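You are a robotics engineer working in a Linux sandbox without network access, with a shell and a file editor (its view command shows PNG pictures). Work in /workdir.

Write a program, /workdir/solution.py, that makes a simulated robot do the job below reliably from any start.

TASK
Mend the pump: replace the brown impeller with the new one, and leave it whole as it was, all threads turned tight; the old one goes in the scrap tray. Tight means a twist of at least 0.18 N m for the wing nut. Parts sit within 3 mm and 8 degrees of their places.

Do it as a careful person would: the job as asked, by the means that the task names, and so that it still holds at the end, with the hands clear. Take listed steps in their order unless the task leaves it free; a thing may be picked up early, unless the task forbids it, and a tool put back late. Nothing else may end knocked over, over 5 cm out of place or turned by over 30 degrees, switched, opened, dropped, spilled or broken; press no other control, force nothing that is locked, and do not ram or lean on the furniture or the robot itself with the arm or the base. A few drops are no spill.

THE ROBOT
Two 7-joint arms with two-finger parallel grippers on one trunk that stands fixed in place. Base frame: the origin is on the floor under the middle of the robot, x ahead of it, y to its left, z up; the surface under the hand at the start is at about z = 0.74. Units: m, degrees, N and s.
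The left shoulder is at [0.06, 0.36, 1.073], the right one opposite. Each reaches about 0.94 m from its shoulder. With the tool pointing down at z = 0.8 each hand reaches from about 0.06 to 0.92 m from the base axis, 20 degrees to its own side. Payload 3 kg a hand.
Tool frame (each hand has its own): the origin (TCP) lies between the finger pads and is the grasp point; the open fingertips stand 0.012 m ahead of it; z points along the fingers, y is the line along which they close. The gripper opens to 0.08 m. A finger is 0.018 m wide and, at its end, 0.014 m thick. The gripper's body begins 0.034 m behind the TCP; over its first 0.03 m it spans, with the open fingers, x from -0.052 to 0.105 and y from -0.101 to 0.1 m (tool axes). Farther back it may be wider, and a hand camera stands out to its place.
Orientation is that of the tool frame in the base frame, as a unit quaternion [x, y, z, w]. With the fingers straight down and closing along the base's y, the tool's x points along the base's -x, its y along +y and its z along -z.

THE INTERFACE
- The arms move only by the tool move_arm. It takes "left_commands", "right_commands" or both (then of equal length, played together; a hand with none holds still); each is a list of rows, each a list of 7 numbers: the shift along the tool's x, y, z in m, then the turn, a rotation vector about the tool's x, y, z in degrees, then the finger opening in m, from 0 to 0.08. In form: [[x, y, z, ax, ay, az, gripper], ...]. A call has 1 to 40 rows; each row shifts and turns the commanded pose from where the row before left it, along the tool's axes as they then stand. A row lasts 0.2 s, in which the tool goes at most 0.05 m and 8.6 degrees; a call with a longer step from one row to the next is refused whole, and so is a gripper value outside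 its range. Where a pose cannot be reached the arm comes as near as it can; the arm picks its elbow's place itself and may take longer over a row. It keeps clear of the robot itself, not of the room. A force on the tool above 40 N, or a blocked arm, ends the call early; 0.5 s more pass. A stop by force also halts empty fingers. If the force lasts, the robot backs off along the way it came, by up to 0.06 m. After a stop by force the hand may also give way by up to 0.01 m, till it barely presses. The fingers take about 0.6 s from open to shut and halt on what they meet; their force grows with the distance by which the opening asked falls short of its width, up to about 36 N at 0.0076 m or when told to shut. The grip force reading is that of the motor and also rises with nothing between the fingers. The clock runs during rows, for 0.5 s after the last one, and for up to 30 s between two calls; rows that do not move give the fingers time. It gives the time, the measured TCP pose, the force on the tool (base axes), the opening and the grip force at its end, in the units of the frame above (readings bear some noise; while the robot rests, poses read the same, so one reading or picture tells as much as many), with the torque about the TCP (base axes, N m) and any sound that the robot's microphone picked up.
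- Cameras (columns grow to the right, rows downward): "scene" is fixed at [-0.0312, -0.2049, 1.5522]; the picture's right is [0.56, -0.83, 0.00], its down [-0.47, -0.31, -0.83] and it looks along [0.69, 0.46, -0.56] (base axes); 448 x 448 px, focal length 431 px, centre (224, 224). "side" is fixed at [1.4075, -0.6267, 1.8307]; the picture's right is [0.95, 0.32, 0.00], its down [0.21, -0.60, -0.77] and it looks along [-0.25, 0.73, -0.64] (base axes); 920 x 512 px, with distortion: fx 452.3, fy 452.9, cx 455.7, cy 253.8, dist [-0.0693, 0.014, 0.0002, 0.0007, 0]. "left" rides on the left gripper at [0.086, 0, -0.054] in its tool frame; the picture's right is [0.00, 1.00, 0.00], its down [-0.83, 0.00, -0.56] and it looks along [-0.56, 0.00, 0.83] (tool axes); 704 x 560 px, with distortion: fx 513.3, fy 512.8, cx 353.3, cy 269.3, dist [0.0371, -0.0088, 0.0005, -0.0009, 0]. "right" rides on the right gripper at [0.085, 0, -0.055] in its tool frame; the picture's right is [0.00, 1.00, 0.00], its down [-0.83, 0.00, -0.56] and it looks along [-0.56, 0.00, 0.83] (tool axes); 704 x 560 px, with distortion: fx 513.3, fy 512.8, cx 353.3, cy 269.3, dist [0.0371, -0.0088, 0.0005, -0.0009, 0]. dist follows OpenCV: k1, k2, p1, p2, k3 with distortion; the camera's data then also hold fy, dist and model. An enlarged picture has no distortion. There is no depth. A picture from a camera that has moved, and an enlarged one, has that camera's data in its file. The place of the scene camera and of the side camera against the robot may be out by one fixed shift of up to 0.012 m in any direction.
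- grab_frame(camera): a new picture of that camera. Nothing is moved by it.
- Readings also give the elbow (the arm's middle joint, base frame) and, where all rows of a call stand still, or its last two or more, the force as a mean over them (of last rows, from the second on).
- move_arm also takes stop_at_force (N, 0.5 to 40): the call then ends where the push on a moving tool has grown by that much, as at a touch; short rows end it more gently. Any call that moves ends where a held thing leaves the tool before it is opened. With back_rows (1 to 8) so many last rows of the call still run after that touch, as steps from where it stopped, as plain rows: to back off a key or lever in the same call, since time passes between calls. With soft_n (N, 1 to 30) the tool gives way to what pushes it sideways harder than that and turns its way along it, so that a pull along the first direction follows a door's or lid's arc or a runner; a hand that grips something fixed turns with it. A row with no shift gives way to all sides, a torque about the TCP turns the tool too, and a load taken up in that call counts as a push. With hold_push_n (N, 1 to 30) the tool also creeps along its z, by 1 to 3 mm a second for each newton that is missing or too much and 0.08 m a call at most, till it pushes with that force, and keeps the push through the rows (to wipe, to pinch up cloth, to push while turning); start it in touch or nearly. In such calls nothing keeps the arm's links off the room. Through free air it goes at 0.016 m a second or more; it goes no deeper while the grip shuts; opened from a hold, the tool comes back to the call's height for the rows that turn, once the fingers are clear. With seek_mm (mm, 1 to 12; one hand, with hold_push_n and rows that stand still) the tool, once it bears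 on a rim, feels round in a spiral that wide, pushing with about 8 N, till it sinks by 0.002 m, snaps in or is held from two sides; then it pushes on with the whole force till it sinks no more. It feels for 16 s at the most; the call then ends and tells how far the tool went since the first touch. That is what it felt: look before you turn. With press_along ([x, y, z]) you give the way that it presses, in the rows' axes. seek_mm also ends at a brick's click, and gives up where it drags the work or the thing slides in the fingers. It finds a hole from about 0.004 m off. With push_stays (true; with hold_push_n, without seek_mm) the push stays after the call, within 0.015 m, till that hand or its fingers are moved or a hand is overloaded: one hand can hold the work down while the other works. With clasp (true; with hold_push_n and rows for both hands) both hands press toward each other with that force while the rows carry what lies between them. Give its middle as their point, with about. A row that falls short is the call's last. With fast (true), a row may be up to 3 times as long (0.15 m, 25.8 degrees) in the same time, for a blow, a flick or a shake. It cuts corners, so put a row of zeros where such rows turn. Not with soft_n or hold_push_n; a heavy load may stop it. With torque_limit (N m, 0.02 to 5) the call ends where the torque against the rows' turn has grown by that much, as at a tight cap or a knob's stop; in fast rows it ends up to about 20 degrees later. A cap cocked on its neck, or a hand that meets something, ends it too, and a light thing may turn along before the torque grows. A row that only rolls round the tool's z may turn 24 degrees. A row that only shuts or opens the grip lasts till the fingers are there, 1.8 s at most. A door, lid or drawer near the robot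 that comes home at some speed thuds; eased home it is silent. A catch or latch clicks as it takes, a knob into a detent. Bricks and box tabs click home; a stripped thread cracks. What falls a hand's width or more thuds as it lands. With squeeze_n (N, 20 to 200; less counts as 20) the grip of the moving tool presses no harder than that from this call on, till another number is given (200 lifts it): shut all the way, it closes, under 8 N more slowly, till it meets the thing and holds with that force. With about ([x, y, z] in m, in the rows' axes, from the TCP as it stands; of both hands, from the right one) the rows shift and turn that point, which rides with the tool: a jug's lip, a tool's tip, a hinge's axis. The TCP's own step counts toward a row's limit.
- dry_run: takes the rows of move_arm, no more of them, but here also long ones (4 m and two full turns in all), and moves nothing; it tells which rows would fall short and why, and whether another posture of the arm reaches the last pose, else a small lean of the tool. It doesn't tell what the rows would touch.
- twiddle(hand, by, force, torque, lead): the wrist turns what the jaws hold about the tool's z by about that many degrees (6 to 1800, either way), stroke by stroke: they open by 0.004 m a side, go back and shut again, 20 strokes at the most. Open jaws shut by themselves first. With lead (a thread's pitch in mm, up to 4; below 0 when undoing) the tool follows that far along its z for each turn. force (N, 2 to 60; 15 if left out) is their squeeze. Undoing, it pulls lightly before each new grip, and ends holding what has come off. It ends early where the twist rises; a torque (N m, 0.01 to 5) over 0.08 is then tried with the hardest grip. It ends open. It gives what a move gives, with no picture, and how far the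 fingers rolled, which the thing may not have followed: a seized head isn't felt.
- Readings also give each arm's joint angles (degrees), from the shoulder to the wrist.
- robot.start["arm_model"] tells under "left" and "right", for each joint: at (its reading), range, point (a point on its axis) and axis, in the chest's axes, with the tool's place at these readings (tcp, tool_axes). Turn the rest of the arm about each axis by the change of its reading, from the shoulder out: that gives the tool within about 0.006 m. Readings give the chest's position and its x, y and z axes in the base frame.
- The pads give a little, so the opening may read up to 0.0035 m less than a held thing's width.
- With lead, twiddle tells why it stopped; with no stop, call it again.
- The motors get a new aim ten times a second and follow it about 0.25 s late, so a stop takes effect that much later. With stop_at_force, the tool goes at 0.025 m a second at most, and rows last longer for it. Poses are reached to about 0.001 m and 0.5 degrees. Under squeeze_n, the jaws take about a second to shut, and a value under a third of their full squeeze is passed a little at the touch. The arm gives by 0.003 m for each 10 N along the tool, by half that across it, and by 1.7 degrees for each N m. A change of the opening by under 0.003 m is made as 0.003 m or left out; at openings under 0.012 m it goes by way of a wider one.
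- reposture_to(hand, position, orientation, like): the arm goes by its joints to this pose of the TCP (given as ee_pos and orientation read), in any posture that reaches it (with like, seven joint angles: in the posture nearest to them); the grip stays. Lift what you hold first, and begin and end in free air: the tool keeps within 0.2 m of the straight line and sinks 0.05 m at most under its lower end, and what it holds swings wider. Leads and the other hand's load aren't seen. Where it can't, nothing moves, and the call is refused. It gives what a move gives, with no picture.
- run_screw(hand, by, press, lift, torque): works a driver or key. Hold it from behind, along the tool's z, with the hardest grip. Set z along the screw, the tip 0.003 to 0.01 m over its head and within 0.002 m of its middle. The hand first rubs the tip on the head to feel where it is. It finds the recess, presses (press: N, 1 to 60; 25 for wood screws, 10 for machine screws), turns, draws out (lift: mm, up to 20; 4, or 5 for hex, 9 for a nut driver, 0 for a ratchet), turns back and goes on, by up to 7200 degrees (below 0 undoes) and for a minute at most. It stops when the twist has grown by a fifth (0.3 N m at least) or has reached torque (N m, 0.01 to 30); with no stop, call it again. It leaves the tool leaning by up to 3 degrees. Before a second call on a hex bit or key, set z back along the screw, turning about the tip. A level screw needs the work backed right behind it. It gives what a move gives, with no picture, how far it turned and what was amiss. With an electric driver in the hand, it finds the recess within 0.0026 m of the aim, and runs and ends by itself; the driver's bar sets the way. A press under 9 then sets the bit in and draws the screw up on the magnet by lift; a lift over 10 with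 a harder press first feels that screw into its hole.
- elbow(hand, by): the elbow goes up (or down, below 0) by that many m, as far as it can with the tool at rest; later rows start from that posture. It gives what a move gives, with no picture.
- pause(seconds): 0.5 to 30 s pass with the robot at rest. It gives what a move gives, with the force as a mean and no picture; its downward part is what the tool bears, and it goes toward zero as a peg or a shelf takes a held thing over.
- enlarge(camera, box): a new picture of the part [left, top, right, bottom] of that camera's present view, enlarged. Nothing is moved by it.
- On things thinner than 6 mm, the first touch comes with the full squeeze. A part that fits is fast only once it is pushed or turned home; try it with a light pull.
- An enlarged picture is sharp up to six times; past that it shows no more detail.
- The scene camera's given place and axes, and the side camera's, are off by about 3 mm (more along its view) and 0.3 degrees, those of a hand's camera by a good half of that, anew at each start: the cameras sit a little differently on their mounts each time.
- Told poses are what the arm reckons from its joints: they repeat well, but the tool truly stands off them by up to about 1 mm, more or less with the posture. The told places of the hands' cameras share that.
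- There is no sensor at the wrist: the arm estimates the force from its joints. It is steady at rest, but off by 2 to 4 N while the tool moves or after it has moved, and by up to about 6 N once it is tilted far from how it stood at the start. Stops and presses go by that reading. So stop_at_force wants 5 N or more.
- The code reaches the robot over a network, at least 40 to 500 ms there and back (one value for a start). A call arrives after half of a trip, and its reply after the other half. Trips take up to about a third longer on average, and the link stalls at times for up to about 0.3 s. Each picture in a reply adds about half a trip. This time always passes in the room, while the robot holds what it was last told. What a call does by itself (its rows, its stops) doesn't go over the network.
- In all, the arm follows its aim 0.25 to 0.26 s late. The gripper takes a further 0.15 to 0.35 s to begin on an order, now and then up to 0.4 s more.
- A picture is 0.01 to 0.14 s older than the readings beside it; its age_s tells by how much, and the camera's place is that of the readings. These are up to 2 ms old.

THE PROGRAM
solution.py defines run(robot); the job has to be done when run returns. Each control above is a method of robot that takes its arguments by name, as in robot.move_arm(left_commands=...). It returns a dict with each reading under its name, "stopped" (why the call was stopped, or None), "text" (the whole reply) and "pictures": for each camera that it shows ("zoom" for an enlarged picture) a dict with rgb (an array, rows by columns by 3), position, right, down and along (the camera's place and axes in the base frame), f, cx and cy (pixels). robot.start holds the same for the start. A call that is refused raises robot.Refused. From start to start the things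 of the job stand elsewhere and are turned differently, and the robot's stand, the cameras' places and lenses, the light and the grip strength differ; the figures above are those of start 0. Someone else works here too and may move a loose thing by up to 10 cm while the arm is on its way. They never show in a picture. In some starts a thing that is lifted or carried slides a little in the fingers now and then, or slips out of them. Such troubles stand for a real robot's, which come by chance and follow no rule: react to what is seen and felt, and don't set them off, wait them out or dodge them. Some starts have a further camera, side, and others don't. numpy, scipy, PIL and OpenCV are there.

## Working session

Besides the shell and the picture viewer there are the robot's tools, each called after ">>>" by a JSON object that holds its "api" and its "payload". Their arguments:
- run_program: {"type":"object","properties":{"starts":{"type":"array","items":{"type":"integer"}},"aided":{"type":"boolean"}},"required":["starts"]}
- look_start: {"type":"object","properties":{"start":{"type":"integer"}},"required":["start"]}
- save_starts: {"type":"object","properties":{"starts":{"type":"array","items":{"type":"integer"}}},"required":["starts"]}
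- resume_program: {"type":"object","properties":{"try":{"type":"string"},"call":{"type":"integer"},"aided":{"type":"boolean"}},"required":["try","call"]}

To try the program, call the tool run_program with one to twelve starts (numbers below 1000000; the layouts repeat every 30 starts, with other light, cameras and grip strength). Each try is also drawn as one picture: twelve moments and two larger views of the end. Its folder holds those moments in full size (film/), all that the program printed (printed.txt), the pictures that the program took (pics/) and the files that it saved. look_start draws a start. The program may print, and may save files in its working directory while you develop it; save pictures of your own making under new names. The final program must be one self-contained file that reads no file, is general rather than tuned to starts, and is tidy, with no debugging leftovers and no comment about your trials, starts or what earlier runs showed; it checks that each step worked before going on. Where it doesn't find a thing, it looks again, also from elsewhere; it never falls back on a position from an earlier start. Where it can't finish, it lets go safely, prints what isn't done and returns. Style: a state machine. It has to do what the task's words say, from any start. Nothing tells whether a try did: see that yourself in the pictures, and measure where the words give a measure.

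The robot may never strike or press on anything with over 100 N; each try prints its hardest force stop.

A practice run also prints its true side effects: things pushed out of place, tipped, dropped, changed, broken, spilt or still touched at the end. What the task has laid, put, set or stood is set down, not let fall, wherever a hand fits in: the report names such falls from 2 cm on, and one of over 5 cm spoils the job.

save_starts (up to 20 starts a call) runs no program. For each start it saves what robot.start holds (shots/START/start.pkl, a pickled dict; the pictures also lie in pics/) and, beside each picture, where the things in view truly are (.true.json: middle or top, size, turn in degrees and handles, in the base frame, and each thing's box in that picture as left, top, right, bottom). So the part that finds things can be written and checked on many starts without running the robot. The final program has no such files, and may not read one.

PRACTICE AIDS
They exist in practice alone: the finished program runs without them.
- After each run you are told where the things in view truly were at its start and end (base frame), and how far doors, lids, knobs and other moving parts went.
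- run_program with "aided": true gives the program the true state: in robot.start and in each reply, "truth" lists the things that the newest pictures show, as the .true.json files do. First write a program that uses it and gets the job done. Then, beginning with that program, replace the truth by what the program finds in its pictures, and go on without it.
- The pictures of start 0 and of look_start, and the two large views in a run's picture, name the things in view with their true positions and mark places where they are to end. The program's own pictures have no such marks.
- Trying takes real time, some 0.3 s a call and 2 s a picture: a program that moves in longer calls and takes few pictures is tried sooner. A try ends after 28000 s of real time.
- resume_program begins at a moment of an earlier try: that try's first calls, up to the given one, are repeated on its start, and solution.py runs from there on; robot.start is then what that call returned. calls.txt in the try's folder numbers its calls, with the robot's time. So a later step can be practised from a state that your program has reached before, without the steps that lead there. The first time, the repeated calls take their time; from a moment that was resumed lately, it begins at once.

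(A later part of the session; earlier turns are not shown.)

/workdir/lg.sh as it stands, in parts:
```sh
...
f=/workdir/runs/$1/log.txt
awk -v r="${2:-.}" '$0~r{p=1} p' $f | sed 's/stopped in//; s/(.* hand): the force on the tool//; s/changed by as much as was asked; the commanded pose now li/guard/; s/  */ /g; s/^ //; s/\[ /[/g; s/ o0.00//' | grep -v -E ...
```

>>> {"api": "run_program", "payload": {"starts": [1,3,6,7,8,9], "aided": true}}

```text
start 1: the program ran to its end; ended at 1526 s after 900 calls; force stops 0; side effects: none; picture: runs/039_start1/film.png
truly, at the start (base frame, m): drain pump motor middle [0.754, 0.202, 0.784], turned -103.0 degrees; impeller middle [0.734, -0.048, 0.762], turned 162.0 degrees; pump housing middle [0.754, 0.203, 0.832], turned -103.0 degrees; wing nut middle [0.803, 0.192, 0.817], turned -103.0 degrees; wing nut middle [0.732, 0.254, 0.817], turned -103.0 degrees; wing nut middle [0.712, 0.165, 0.817], turned -103.0 degrees; scrap tray top [0.736, -0.178, 0.754], turned -89.0 degrees; scrap tray middle [0.736, -0.178, 0.761], turned -89.0 degrees; green parts board middle [0.689, 0.111, 0.745], turned -89.0 degrees
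truly, at the end (base frame, m): drain pump motor middle [0.754, 0.202, 0.784], turned -103.0 degrees; impeller middle [0.75, 0.203, 0.817], turned -102.0 degrees; pump housing middle [0.753, 0.202, 0.832], turned -102.0 degrees; wing nut middle [0.803, 0.191, 0.817], turned 56.0 degrees; wing nut middle [0.732, 0.254, 0.817], turned -4.0 degrees; wing nut middle [0.712, 0.164, 0.817], turned 108.0 degrees; brown impeller middle [0.74, -0.179, 0.766], turned -50.0 degrees; scrap tray top [0.736, -0.178, 0.754], turned -89.0 degrees
put_on_nuts: the wing nut 1 slipped out of the fingers
put_on_nuts: the wing nut 1 slipped out of the fingers
The pump is mended.

start 3: the program ran to its end; ended at 1705 s after 851 calls; force stops 0; side effects: none; picture: runs/039_start3/film.png
truly, at the start (base frame, m): drain pump motor middle [0.659, 0.015, 0.784], turned -128.0 degrees; impeller middle [0.681, -0.143, 0.762], turned -125.0 degrees; pump housing middle [0.659, 0.015, 0.832], turned -128.0 degrees; wing nut middle [0.698, -0.016, 0.817], turned -128.0 degrees; wing nut middle [0.662, 0.071, 0.817], turned -128.0 degrees; wing nut middle [0.605, -0.001, 0.817], turned -128.0 degrees; scrap tray top [0.724, -0.272, 0.754], turned -90.0 degrees; scrap tray middle [0.724, -0.272, 0.761], turned -90.0 degrees; green parts board middle [0.681, 0.018, 0.745], turned -90.0 degrees
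truly, at the end (base frame, m): drain pump motor middle [0.651, 0.02, 0.784], turned -133.0 degrees; impeller middle [0.648, 0.022, 0.817], turned -133.0 degrees; pump housing middle [0.651, 0.021, 0.832], turned -133.0 degrees; wing nut middle [0.687, -0.014, 0.817], turned 26.0 degrees; wing nut middle [0.658, 0.075, 0.817], turned 140.0 degrees; wing nut middle [0.596, 0.008, 0.817], turned 81.0 degrees; brown impeller middle [0.723, -0.269, 0.766], turned -159.0 degrees; scrap tray top [0.724, -0.271, 0.754], turned -90.0 degrees
The pump is mended.

start 6: the program ran to its end; ended at 1399 s after 805 calls; force stops 0; side effects: none; picture: runs/039_start6/film.png
truly, at the start (base frame, m): drain pump motor middle [0.718, 0.109, 0.784], turned -72.0 degrees; impeller middle [0.614, -0.097, 0.762], turned -11.0 degrees; pump housing middle [0.718, 0.109, 0.832], turned -72.0 degrees; wing nut middle [0.766, 0.125, 0.817], turned -72.0 degrees; wing nut middle [0.673, 0.142, 0.817], turned -72.0 degrees; wing nut middle [0.702, 0.055, 0.817], turned -72.0 degrees; scrap tray top [0.729, -0.159, 0.754], turned 121.0 degrees; scrap tray middle [0.729, -0.159, 0.761], turned 121.0 degrees; green parts board middle [0.744, 0.089, 0.745], turned -89.0 degrees
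truly, at the end (base frame, m): drain pump motor middle [0.714, 0.116, 0.784], turned -69.0 degrees; impeller middle [0.711, 0.114, 0.817], turned -69.0 degrees; pump housing middle [0.714, 0.116, 0.832], turned -69.0 degrees; wing nut middle [0.761, 0.134, 0.817], turned -97.0 degrees; wing nut middle [0.668, 0.147, 0.817], turned 24.0 degrees; wing nut middle [0.7, 0.062, 0.817], turned 146.0 degrees; brown impeller middle [0.731, -0.161, 0.766], turned -36.0 degrees; scrap tray top [0.729, -0.159, 0.754], turned 121.0 degrees
The pump is mended.

start 7: the program ran to its end; ended at 1327 s after 818 calls; force stops 0; side effects: none; picture: runs/039_start7/film.png
truly, at the start (base frame, m): drain pump motor middle [0.622, 0.191, 0.784], turned -93.0 degrees; impeller middle [0.715, -0.088, 0.762], turned 162.0 degrees; pump housing middle [0.621, 0.191, 0.832], turned -93.0 degrees; wing nut middle [0.672, 0.188, 0.817], turned -93.0 degrees; wing nut middle [0.592, 0.238, 0.817], turned -93.0 degrees; wing nut middle [0.586, 0.147, 0.817], turned -93.0 degrees; scrap tray top [0.736, -0.2, 0.754], turned -88.0 degrees; scrap tray middle [0.736, -0.2, 0.761], turned -88.0 degrees; green parts board middle [0.687, 0.089, 0.745], turned -88.0 degrees
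truly, at the end (base frame, m): drain pump motor middle [0.613, 0.189, 0.784], turned -92.0 degrees; impeller middle [0.61, 0.189, 0.816], turned 178.0 degrees; pump housing middle [0.612, 0.189, 0.832], turned -92.0 degrees; wing nut middle [0.663, 0.188, 0.817], turned -115.0 degrees; wing nut middle [0.582, 0.236, 0.817], turned 2.0 degrees; wing nut middle [0.579, 0.145, 0.817], turned -57.0 degrees; brown impeller middle [0.728, -0.189, 0.766], turned -50.0 degrees; scrap tray top [0.736, -0.2, 0.754], turned -88.0 degrees
The pump is mended.

start 8: the program ran to its end; ended at 1439 s after 870 calls; force stops 0; side effects: none; picture: runs/039_start8/film.png
truly, at the start (base frame, m): drain pump motor middle [0.791, 0.143, 0.784], turned -115.0 degrees; impeller middle [0.738, -0.113, 0.762], turned -30.0 degrees; pump housing middle [0.791, 0.143, 0.832], turned -115.0 degrees; wing nut middle [0.836, 0.122, 0.817], turned -115.0 degrees; wing nut middle [0.781, 0.199, 0.817], turned -115.0 degrees; wing nut middle [0.742, 0.116, 0.817], turned -115.0 degrees; scrap tray top [0.787, -0.215, 0.754], turned -91.0 degrees; scrap tray middle [0.787, -0.215, 0.761], turned -91.0 degrees; green parts board middle [0.75, 0.076, 0.745], turned -91.0 degrees
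truly, at the end (base frame, m): drain pump motor middle [0.791, 0.143, 0.784], turned -115.0 degrees; impeller middle [0.788, 0.144, 0.816], turned 65.0 degrees; pump housing middle [0.791, 0.144, 0.832], turned -115.0 degrees; wing nut middle [0.837, 0.122, 0.817], turned 45.0 degrees; wing nut middle [0.781, 0.198, 0.817], turned -23.0 degrees; wing nut middle [0.742, 0.115, 0.817], turned 97.0 degrees; brown impeller middle [0.787, -0.214, 0.766], turned -168.0 degrees; scrap tray top [0.787, -0.215, 0.754], turned -91.0 degrees
The pump is mended.

start 9: the program ran to its end; ended at 1666 s after 863 calls; force stops 0; side effects: none; picture: runs/039_start9/film.png
truly, at the start (base frame, m): drain pump motor middle [0.654, 0.19, 0.784], turned -81.0 degrees; impeller middle [0.619, -0.098, 0.762], turned 46.0 degrees; pump housing middle [0.654, 0.19, 0.832], turned -81.0 degrees; wing nut middle [0.703, 0.198, 0.817], turned -81.0 degrees; wing nut middle [0.615, 0.23, 0.817], turned -81.0 degrees; wing nut middle [0.629, 0.14, 0.817], turned -81.0 degrees; scrap tray top [0.711, -0.198, 0.754], turned -91.0 degrees; scrap tray middle [0.711, -0.198, 0.761], turned -91.0 degrees; green parts board middle [0.675, 0.092, 0.745], turned -91.0 degrees
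truly, at the end (base frame, m): drain pump motor middle [0.649, 0.195, 0.784], turned -80.0 degrees; impeller middle [0.645, 0.194, 0.816], turned 100.0 degrees; pump housing middle [0.648, 0.195, 0.832], turned -80.0 degrees; wing nut middle [0.698, 0.204, 0.817], turned -108.0 degrees; wing nut middle [0.609, 0.235, 0.817], turned -166.0 degrees; wing nut middle [0.625, 0.144, 0.817], turned 131.0 degrees; brown impeller middle [0.708, -0.197, 0.766], turned -9.0 degrees; scrap tray top [0.711, -0.198, 0.754], turned -91.0 degrees
The pump is mended.
```

```bash
cd /workdir && ls runs | tail -8 && for s in 1 3 6 7 8 9; do echo "--- $s"; grep -E "PRINT|SOUND|stop |short |seek|pump turned|spin stopped|size up|pinch" runs/039_start$s/log.txt | grep -v "set down\| down .* short" | sed 's/stopped in//; s/(.* hand): the force on the tool//; s/changed by as much as was asked; the commanded pose now li/guard/; s/  */ /g' | cut -c1-140 | head -40; done
```

```text
037_start0
038_start0
039_start1
039_start3
039_start6
039_start7
039_start8
039_start9
--- 1
 159 #88 short left [-0.0012 0.0029 -0.0008 -0.0047 -0.0022 -0.0114] (590.4 99.8 815.1) y-101.1 t0.3 [35.1, 30.8, -8.6, 117.0, 8.0, 33.2, -7
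 299 #169 short left [ 0.0014 0.0012 0.0011 0.0051 -0.0012 -0.0115] (598.8 319.2 806.5) y-139.1 t3.2 [19.1, 25.8, -13.0, 130.5, 10.7, 22.1, 
 351 #199 stop left row 4 (left hand): the torque grew by the amount asked; the commanded pose is now the measured one [-0.6 -0.4 -0.4] (712
 351 #199 spin stopped
 449 #256 short left [-0.0021 -0.0003 -0.0009 -0.0006 -0.0005 -0.0078] (669.7 29.9 805.3) y-133.4 t0.6 [39.8, 46.3, -13.4, 91.3, 14.3, 43.5,
 459 #260 short left [ 0.0015 -0.0004 0.0013 0.0042 0.0015 -0.0015] (750.1 202.8 926.1) y-12.8 t0.0 [41.6, 42.9, -37.3, 86.6, 28.7, 60.1, -1
 508 #289 stop right row 10 changed by as much as was asked; the commanded pose now [ 1. -0.6 0.5] (714.1 165.0 817.2) y75.3 t39.9
 595 #334 stop left row 22 changed by as much as was asked; the commanded pose now l [-2.2 -0.9 1.5] (749.0 205.6 841.6) y-57.4 t0.3
 643 #371 stop left row 4 (left hand): the held thing left the tool; the commanded pose is now the measured one [-0.8 -1.3 -1.2] (590.8 99.1
 644 #372 PRINT put_on_nuts: the wing nut 1 slipped out of the fingers
 659 #381 size up wing nut 1 (577.6 97.4 756.5) y-69.3 t96.9 s0.76 o0.00 n380 v95
 728 #426 stop left row 4 (left hand): the torque grew by the amount asked; the commanded pose is now the measured one [ 0.3 -0.8 -0.3] (728
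 805 #468 stop left row 17 (left hand): the torque grew by the amount asked; the commanded pose is now the measured one [-0.5 0.1 -1.1] (728
 847 #491 stop left row 19 (left hand): the torque grew by the amount asked; the commanded pose is now the measured one [ 0.2 1.6 -1.1] (728
 863 #503 stop left row 3 (left hand): the torque grew by the amount asked; the commanded pose is now the measured one [0. 0.6 0. ] (728.2 2
 884 #515 stop left row 15 (left hand): the torque grew by the amount asked; the commanded pose is now the measured one [ 2.4 -0.6 -0.9] (72
 897 #525 stop left row 2 (left hand): the torque grew by the amount asked; the commanded pose is now the measured one [ 1.1 0.3 -1. ] (728.
 1096 #647 stop left row 13 (left hand): the torque grew by the amount asked; the commanded pose is now the measured one [ 1.3 -1. -0.7] (71
 1112 #659 stop left row 2 (left hand): the torque grew by the amount asked; the commanded pose is now the measured one [0.5 0.2 0.9] (710.5
 1126 #669 stop left row 2 (left hand): the torque grew by the amount asked; the commanded pose is now the measured one [ 1.4 -1.5 0. ] (710
 1142 #681 stop left row 2 (left hand): the torque grew by the amount asked; the commanded pose is now the measured one [-0.7 0.6 0.9] (709.
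 1159 #693 stop left row 2 (left hand): the torque grew by the amount asked; the commanded pose is now the measured one [ 2.1 -0.1 0. ] (709
 1178 #706 size up wing nut 1 (577.6 97.5 756.3) y-68.8 t97.0 s0.74 o0.00 n366 v157
 1195 #715 stop left row 7 guard [-0.5 -0.6 -0.3] (561.5 86.7 764.9) y-146.8 t42.9
 1195 #715 pinch height -0.3 [-0.5 -0.6 -0.3] (562.4 87.5 765.2) y-146.6 t43.0
 1197 #716 pinch wing nut 1 0.0276 of 0.0275 [-1.3 0.2 2.1]
 1201 #719 stop left row 6 (left hand): the held thing left the tool; the commanded pose is now the measured one [ 0.9 -0.1 -0.1] (554.6 83.
 1202 #720 PRINT put_on_nuts: the wing nut 1 slipped out of the fingers
 1221 #731 size up wing nut 1 (587.7 84.4 756.2) y1.3 t96.6 s0.71 o0.00 n358 v162
 1252 #747 size up wing nut 1 (587.5 84.4 756.5) y1.6 t96.5 s0.70 o0.00 n354 v167
 1267 #754 stop left row 7 guard [ 0.9 -0.7 -1.6] (583.8 64.5 765.0) y-100.7 t42.9
 1267 #754 pinch height -0.2 [ 0.9 -0.7 -1.6] (584.1 66.5 765.2) y-100.8 t43.0
 1270 #755 pinch wing nut 1 0.0276 of 0.0275 [ 2.4 -1.4 0.6]
 1432 #848 stop left row 3 (left hand): the torque grew by the amount asked; the commanded pose is now the measured one [ 1.3 -0.2 -0.7] (81
 1454 #860 stop left row 24 (left hand): the torque grew by the amount asked; the commanded pose is now the measured one [ 0.7 -1.7 -0.3] (8
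 1471 #872 stop left row 2 (left hand): the torque grew by the amount asked; the commanded pose is now the measured one [ 2. -0.7 -0.6] (813
 1507 #892 short left [ 0. -0.0017 0.0012 0. -0.002 0.002 ] (360.0 467.9 1080.1) y0.0 t0.0 [-8.3, -43.4, -10.6, 155.7, -7.9, 67.5, -13.1] []
 1520 #897 short left [-0.0001 -0.0001 -0.0021 0.0012 0.0062 -0.0022] (731.5 231.2 944.7) y-57.9 t0.0 [10.6, 30.6, 0.3, 94.0, -0.3, 55.1, -4
 1526 #900 PRINT The pump is mended.
--- 3
 366 #171 short right [-0.0059 0.0004 0.0004 0.0042 0.0018 -0.0169] (610.4 -299.8 815.8) y-8.8 t0.4 [6.6, 26.4, -0.4, 124.7, -0.8, 29.0, 14.
 416 #197 short right [-0.0005 -0.0006 -0.002 -0.0104 -0.003 -0.0015] (605.3 -0.1 845.3) y-11.6 t0.0 [31.3, 34.8, 2.2, 103.4, -1.1, 41.7, 45
 536 #250 short right [ 0.0014 0.0006 0.0014 0.0058 0.0001 -0.0096] (559.6 179.6 814.4) y2.2 t0.1 [37.3, 52.9, 13.4, 77.7, -14.0, 51.3, 51.6
 685 #326 stop right row 19 changed by as much as was asked; the commanded pose now [ 1.6 -1.9 3.9] (654.4 16.7 841.7) y77.3 t0.3
 773 #377 stop right row 3 (right hand): it sank and bears again, or is held from two sides; the commanded pose is now t [-4.5 -4.5 4.5] (69
 774 #378 seek wing nut 1 sunk 4.9 [-4.3 -4.3 4.1] [-2.1 -4. ] None
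 819 #401 short right [-0.0015 -0.0013 -0.0005 -0.0003 -0.002 -0.0012] (694.4 -19.1 849.7) y163.3 t0.0 [13.6, 47.6, 19.0, 82.8, -17.6, 52.6,
 955 #461 stop right row 21 (right hand): the torque grew by the amount asked; the commanded pose is now the measured on [-2.2 -3.2 2.8] (69
 975 #473 stop right row 2 (right hand): the torque grew by the amount asked; the commanded pose is now the measured one [-2.2 -2.1 5.1] (69
 997 #485 stop right row 2 (right hand): the torque grew by the amount asked; the commanded pose is now the measured one [ 0.2 -0.5 2.5] (69
 1017 #497 stop right row 2 (right hand): the torque grew by the amount asked; the commanded pose is now the measured one [ 1.4 -0.1 1.1] (6
 1037 #509 stop right row 2 (right hand): the torque grew by the amount asked; the commanded pose is now the measured one [-1.4 -2.3 3.6] (6
 1082 #533 stop right row 3 (right hand): it sank and bears again, or is held from two sides; the commanded pose is now t [ 0.4 -1.5 4.1] (6
 1083 #534 seek wing nut 2 sunk 5.7 [ 0. -1.4 4.2] [ 1.1 -0.1] None
 1203 #592 stop right row 3 (right hand): the torque grew by the amount asked; the commanded pose is now the measured one [0. 0.1 1.2] (659.
 1277 #627 stop right row 2 (right hand): the torque grew by the amount asked; the commanded pose is now the measured one [-0.1 -1.2 3.2] (6
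 1297 #639 stop right row 2 (right hand): the torque grew by the amount asked; the commanded pose is now the measured one [-1.7 -1.7 5. ] (6
 1317 #651 stop right row 2 (right hand): the torque grew by the amount asked; the commanded pose is now the measured one [-2.2 -0.5 2. ] (6
 1338 #663 stop right row 2 (right hand): the torque grew by the amount asked; the commanded pose is now the measured one [ 0.2 -0.7 2.8] (6
 1375 #685 stop right row 2 (right hand): the torque grew by the amount asked; the commanded pose is now the measured one [ 1. -1.2 3.2] (65
 1441 #723 stop right row 3 (right hand): it sank and bears again, or is held from two sides; the commanded pose is now t [ 1.4 -1.1 4.5] (5
 1443 #724 seek wing nut 3 sunk 5.5 [ 1.3 -1.2 3.3] [ 0.1 -1.8] None
 1553 #774 stop right row 7 (right hand): the torque grew by the amount asked; the commanded pose is now the measured one [-1. -0.2 0.7] (59
 1594 #794 stop right row 3 (right hand): the torque grew by the amount asked; the commanded pose is now the measured one [ 0.7 -2.3 3.4] (5
 1641 #816 stop right row 14 (right hand): the torque grew by the amount asked; the commanded pose is now the measured on [-0.9 0.1 4. ] (59
 1660 #827 stop right row 2 (right hand): the torque grew by the amount asked; the commanded pose is now the measured one [-1.2 -2. 1.4] (59
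 1680 #839 stop right row 2 (right hand): the torque grew by the amount asked; the commanded pose is now the measured one [-0.7 -0.2 4.5] (5
 1705 #851 PRINT The pump is mended.
--- 6
 163 #88 short left [ 0.0032 0.0015 -0.0012 0.0057 0.0009 -0.0144] (639.8 389.7 814.6) y-162.1 t0.1 [-4.6, 28.4, 1.7, 121.1, -1.2, 30.2, -16
 309 #166 short left [ 0.0027 0.0001 -0.0001 -0.0081 0.0009 -0.0089] (760.4 400.3 815.0) y-161.8 t0.2 [2.0, 45.4, -6.2, 90.0, 5.8, 44.9, -16
 389 #211 short left [-0.0007 -0.0001 -0.0019 0.0046 -0.0033 -0.0055] (701.7 57.2 848.5) y-160.3 t0.0 [28.8, 43.6, -4.4, 87.2, 4.5, 49.4, -1
 532 #287 short right [-0.002 -0.0004 -0.0022 0.002 -0.004 -0.004 ] (360.0 -467.6 1079.9) y0.0 t0.0 [-6.4, -43.5, -11.7, 155.1, -8.8, 68.2, 
 538 #289 short left [-0.001 -0.0005 0.0021 -0.0023 0.0058 0.0001] (731.7 -159.9 833.2) y-52.7 t30.6 [39.9, 63.5, -3.4, 64.1, 24.6, 24.3, -3
 584 #322 short left [ 0.002 0.0006 -0.001 -0.0049 -0.0039 -0.002 ] (712.6 111.2 854.9) y-65.9 t0.0 [32.9, 41.9, -14.3, 90.8, 12.4, 49.2, -5
 594 #327 stop left row 20 changed by as much as was asked; the commanded pose now l [-0.1 2.2 4.2] (713.4 112.4 841.7) y-65.7 t0.1
 600 #332 short left [ 0.0009 0.0006 0.0017 0.0081 -0.0013 0.0058] (700.0 300.0 874.0) y9.6 t0.0 [32.2, 34.5, -29.3, 105.6, 23.3, 45.8, 0.0]
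 694 #398 short left [-0.0014 0.0005 -0.0017 0.0023 0.0033 -0.0046] (763.3 130.1 892.0) y-69.3 t0.0 [25.9, 46.3, -10.9, 76.3, 9.3, 58.2, -55
 832 #470 stop left row 16 (left hand): the torque grew by the amount asked; the commanded pose is now the measured one [ 1.5 -0.3 1. ] (762
 849 #482 stop left row 3 (left hand): the torque grew by the amount asked; the commanded pose is now the measured one [0.5 1.1 2.1] (762.3 
 864 #492 stop left row 2 (left hand): the torque grew by the amount asked; the commanded pose is now the measured one [ 1.1 -0.2 1.6] (762.
 880 #504 stop left row 2 (left hand): the torque grew by the amount asked; the commanded pose is now the measured one [0.7 0.5 1. ] (762.2 
 896 #515 stop left row 2 (left hand): the torque grew by the amount asked; the commanded pose is now the measured one [0.9 1.1 1.5] (762.2 
 1084 #613 stop left row 27 (left hand): the torque grew by the amount asked; the commanded pose is now the measured one [ 1.8 0.7 -0.1] (66
 1100 #623 stop left row 3 (left hand): the torque grew by the amount asked; the commanded pose is now the measured one [-0.3 1.1 1.8] (668.
 1114 #633 stop left row 2 (left hand): the torque grew by the amount asked; the commanded pose is now the measured one [0.9 0.3 1.7] (668.3
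 1131 #645 stop left row 2 (left hand): the torque grew by the amount asked; the commanded pose is now the measured one [2.6 0.4 2.2] (667.9
 1148 #657 stop left row 2 (left hand): the torque grew by the amount asked; the commanded pose is now the measured one [1.1 1. 1.8] (667.5 
 1343 #768 stop left row 8 (left hand): the torque grew by the amount asked; the commanded pose is now the measured one [-0.8 -0.5 1.9] (701
 1360 #780 stop left row 2 (left hand): the torque grew by the amount asked; the commanded pose is now the measured one [-0.8 0.2 0.9] (700.
 1377 #792 stop left row 2 (left hand): the torque grew by the amount asked; the commanded pose is now the measured one [0.6 0.5 2.2] (700.4
 1397 #804 short left [-0.0008 -0.001 0.0016 0. 0.004 0.004 ] (360.0 468.4 1079.9) y0.0 t0.0 [-24.9, -42.8, 4.4, 156.0, 3.3, 66.7, -23.2] []
 1399 #805 PRINT The pump is mended.
--- 7
 156 #90 short left [-0.0017 0.0013 0. 0.0002 -0.0037 -0.0053] (629.2 -1.2 805.8) y-137.6 t0.8 [27.3, 42.8, 5.5, 96.6, -4.4, 40.7, -102.6] [
 294 #166 short left [ 0.0021 0.0001 0.0002 -0.0021 0.0059 -0.0083] (589.9 379.4 815.3) y-132.8 t0.3 [23.2, 25.1, -23.1, 130.9, 20.8, 26.8, 
 459 #263 short left [ 0.002 -0.0019 0. 0.0008 0.0005 -0.0115] (700.1 360.4 833.6) y-15.0 t0.3 [26.8, 38.4, -28.9, 106.3, 26.7, 41.8, -31.3]
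 488 #279 stop right row 10 changed by as much as was asked; the commanded pose now [-2.5 0.4 -1. ] (585.6 145.9 817.5) y85.0 t39.7
 505 #286 short right [ 0.0014 -0.0009 -0.0016 -0.002 -0.004 0.004 ] (360.0 -468.1 1079.8) y0.0 t0.0 [6.0, -46.8, -22.6, 155.2, -17.3, 70.3,
 510 #288 short left [ 0.0016 -0.0008 -0.0019 -0.0002 -0.0001 0.0059] (727.0 -191.6 833.3) y-54.6 t32.5 [46.6, 67.4, -11.9, 57.6, 37.6, 27.6
 523 #294 short left [0.0009 0.0002 0.0029 0.004 0. 0. ] (360.0 467.9 1079.8) y0.0 t0.0 [22.0, -53.2, -36.1, 154.6, -29.1, 74.8, 6.8] []
 610 #355 stop left row 19 changed by as much as was asked; the commanded pose now l [-3.9 1.7 2.8] (614.3 191.1 841.3) y-62.1 t0.1
 800 #478 stop left row 24 (left hand): the torque grew by the amount asked; the commanded pose is now the measured one [-2. 1.7 0.3] (668.4
 818 #490 stop left row 2 (left hand): the torque grew by the amount asked; the commanded pose is now the measured one [-2.2 -0.4 0.2] (668.
 831 #500 stop left row 2 (left hand): the torque grew by the amount asked; the commanded pose is now the measured one [-2. 0.9 1.2] (667.3 
 996 #604 stop left row 3 (left hand): the torque grew by the amount asked; the commanded pose is now the measured one [-3.5 0.6 -0.1] (583.
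 1046 #636 stop left row 2 (left hand): the torque grew by the amount asked; the commanded pose is now the measured one [-1.4 0.5 -0.2] (582
 1062 #648 stop left row 2 (left hand): the torque grew by the amount asked; the commanded pose is now the measured one [-1.1 1.8 1.7] (581.
 1075 #658 stop left row 2 (left hand): the torque grew by the amount asked; the commanded pose is now the measured one [-4. 3.4 1.8] (582.2
 1088 #668 stop left row 2 (left hand): the torque grew by the amount asked; the commanded pose is now the measured one [-2.2 4.2 1.5] (582.
 1104 #680 stop left row 2 (left hand): the torque grew by the amount asked; the commanded pose is now the measured one [-3.1 0.8 2.8] (581.
 1279 #788 stop left row 13 (left hand): the torque grew by the amount asked; the commanded pose is now the measured one [-2.5 3.2 1.6] (579
 1295 #800 stop left row 2 (left hand): the torque grew by the amount asked; the commanded pose is now the measured one [-2.5 1.8 1.8] (580.
 1313 #811 short right [ 0.0011 -0.0016 0.0008 0.0045 0.0002 0.0045] (717.0 -228.3 921.5) y58.4 t0.0 [19.3, 30.6, -8.9, 98.6, 5.5, 51.3, -50
 1319 #814 short right [-0.0017 0.0027 0.0009 -0.006 0. -0.008 ] (360.0 -468.1 1079.8) y0.0 t0.0 [-0.2, -44.4, -18.0, 155.3, -13.1, 68.3, -8
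 1327 #818 PRINT The pump is mended.
--- 8
 170 #100 short left [-0.002 0.0016 -0.0006 -0.0011 -0.0026 -0.0072] (649.5 -9.7 815.4) y-137.1 t0.0 [10.8, 48.9, 25.8, 89.2, -26.1, 48.2, -
 308 #183 short left [ 0.002 0.0001 0.0001 0.0008 0.0055 -0.0114] (759.8 409.6 805.6) y-131.0 t0.4 [-15.7, 47.1, 13.7, 90.1, -14.5, 43.9, -1
 519 #303 short left [-0.0012 0.0005 -0.0016 -0.0018 -0.0011 -0.0048] (640.3 -70.2 809.2) y-111.5 t33.6 [9.6, 53.7, 27.0, 86.5, 17.9, 42.1, 
 642 #385 stop left row 21 changed by as much as was asked; the commanded pose now l [1.4 0.1 3. ] (754.9 158.6 841.1) y-61.1 t0.3
 829 #501 short left [ 0.002 -0.0006 -0.0003 0.0012 -0.0059 0.0107] (803.1 137.2 845.4) y23.8 t0.0 [7.4, 59.3, 15.5, 60.9, -14.8, 61.9, 45.8
 845 #509 stop left row 25 (left hand): the torque grew by the amount asked; the commanded pose is now the measured one [1.9 0.5 0.6] (803.7
 862 #521 stop left row 2 (left hand): the torque grew by the amount asked; the commanded pose is now the measured one [-0.3 -1. 0.3] (803.5
 878 #533 stop left row 2 (left hand): the torque grew by the amount asked; the commanded pose is now the measured one [1.2 0.1 0.1] (803.7 
 894 #545 stop left row 2 (left hand): the torque grew by the amount asked; the commanded pose is now the measured one [ 2.3 -0.1 0.4] (803.
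 1065 #641 stop left row 12 (left hand): the torque grew by the amount asked; the commanded pose is now the measured one [ 1.4 -0.8 1.1] (74
 1104 #665 stop left row 6 (left hand): the torque grew by the amount asked; the commanded pose is now the measured one [ 1.2 -0.3 0.2] (744
 1118 #675 stop left row 2 (left hand): the torque grew by the amount asked; the commanded pose is now the measured one [-0.4 0.7 1.2] (744.
 1133 #687 stop left row 2 (left hand): the torque grew by the amount asked; the commanded pose is now the measured one [0.9 0.1 0.6] (744.5
 1149 #699 stop left row 2 (left hand): the torque grew by the amount asked; the commanded pose is now the measured one [-0.4 0.4 2.2] (744.
 1165 #711 stop left row 2 (left hand): the torque grew by the amount asked; the commanded pose is now the measured one [0.9 0.1 0.7] (744.2
 1372 #832 stop left row 18 (left hand): the torque grew by the amount asked; the commanded pose is now the measured one [ 0.7 -0.3 0.3] (70
 1388 #844 stop left row 2 (left hand): the torque grew by the amount asked; the commanded pose is now the measured one [0.9 0.8 0.8] (706.0
 1429 #866 short right [ 0.0015 -0.0014 -0.0016 0. -0.006 0. ] (360.0 -468.0 1079.9) y0.0 t0.0 [-2.0, -44.8, -15.7, 155.4, -11.8, 69.0, -8.9
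 1438 #870 PRINT The pump is mended.
--- 9
 60 #31 stop left row 9 (left hand): the torque grew by the amount asked; the commanded pose is now the measured one [ 1.2 -0.4 -0.5] (704.5
 60 #31 spin stopped
 254 #128 stop left row 5 (left hand): the torque grew by the amount asked; the commanded pose is now the measured one [ 1.8 -0.6 0.8] (614.
 254 #128 spin stopped
 621 #305 short left [-0.0026 0.0005 0.0001 -0.0044 -0.0009 -0.0132] (708.2 -197.4 832.9) y-25.6 t30.8 [60.2, 70.4, -30.9, 59.8, 29.8, 27.4,
 636 #311 short left [-0.0034 -0.0028 0.0031 0.002 0.006 0.006 ] (360.0 467.9 1080.1) y0.0 t0.0 [37.9, -64.0, -46.9, 152.4, -41.3, 83.7, 17.
 700 #348 stop left row 19 changed by as much as was asked; the commanded pose now l [2.1 0.1 1.2] (650.6 189.9 841.4) y-60.8 t0.2
 832 #424 short left [ 0.0021 -0.0004 -0.0002 -0.0003 0.002 0.0025] (701.3 201.6 848.4) y19.7 t0.0 [17.9, 35.4, -4.4, 102.1, 3.6, 42.5, 31.2
 944 #476 stop left row 24 (left hand): the torque grew by the amount asked; the commanded pose is now the measured one [ 1.9 0.8 -0.1] (701
 965 #488 stop left row 2 (left hand): the torque grew by the amount asked; the commanded pose is now the measured one [ 1.4 -0.1 -1. ] (701
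 1104 #560 stop left row 8 (left hand): the torque grew by the amount asked; the commanded pose is now the measured one [1.6 0. 0.3] (612.4 
 1156 #584 stop left row 31 (left hand): the torque grew by the amount asked; the commanded pose is now the measured one [1.8 1. 0.3] (610.9
 1179 #593 stop left row 26 (left hand): the torque grew by the amount asked; the commanded pose is now the measured one [ 2. -0.4 -0.8] (61
 1198 #604 stop left row 3 (left hand): the torque grew by the amount asked; the commanded pose is now the measured one [ 1.8 0.8 -0.8] (610
 1218 #616 stop left row 4 (left hand): the torque grew by the amount asked; the commanded pose is now the measured one [ 2.7 0.4 -0.4] (611
 1237 #628 stop left row 2 (left hand): the torque grew by the amount asked; the commanded pose is now the measured one [0.6 1.5 0.5] (609.6
 1254 #638 stop left row 2 (left hand): the torque grew by the amount asked; the commanded pose is now the measured one [ 3.5 1.2 -0.8] (609
 1273 #650 stop left row 2 (left hand): the torque grew by the amount asked; the commanded pose is now the measured one [1.9 0.1 1.2] (609.2
 1432 #733 stop left row 9 (left hand): the torque grew by the amount asked; the commanded pose is now the measured one [ 2.6 1. -0.8] (625.
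 1494 #767 stop left row 8 (left hand): the torque grew by the amount asked; the commanded pose is now the measured one [ 2. 1. -0.3] (626.2
 1541 #791 stop left row 6 (left hand): the torque grew by the amount asked; the commanded pose is now the measured one [ 2.6 0.3 -0.8] (626
 1560 #803 stop left row 3 (left hand): the torque grew by the amount asked; the commanded pose is now the measured one [ 4. -0.4 -0.6] (625
 1580 #815 stop left row 3 (left hand): the torque grew by the amount asked; the commanded pose is now the measured one [ 2.6 0.8 -0.1] (626
 1599 #827 stop left row 2 (left hand): the torque grew by the amount asked; the commanded pose is now the measured one [ 0.9 0.7 -0.3] (626
 1615 #837 stop left row 2 (left hand): the torque grew by the amount asked; the commanded pose is now the measured one [ 3. 1. -0.8] (626.3
 1634 #849 stop left row 2 (left hand): the torque grew by the amount asked; the commanded pose is now the measured one [ 2.5 0.8 -0.1] (625
 1666 #863 PRINT The pump is mended.
```

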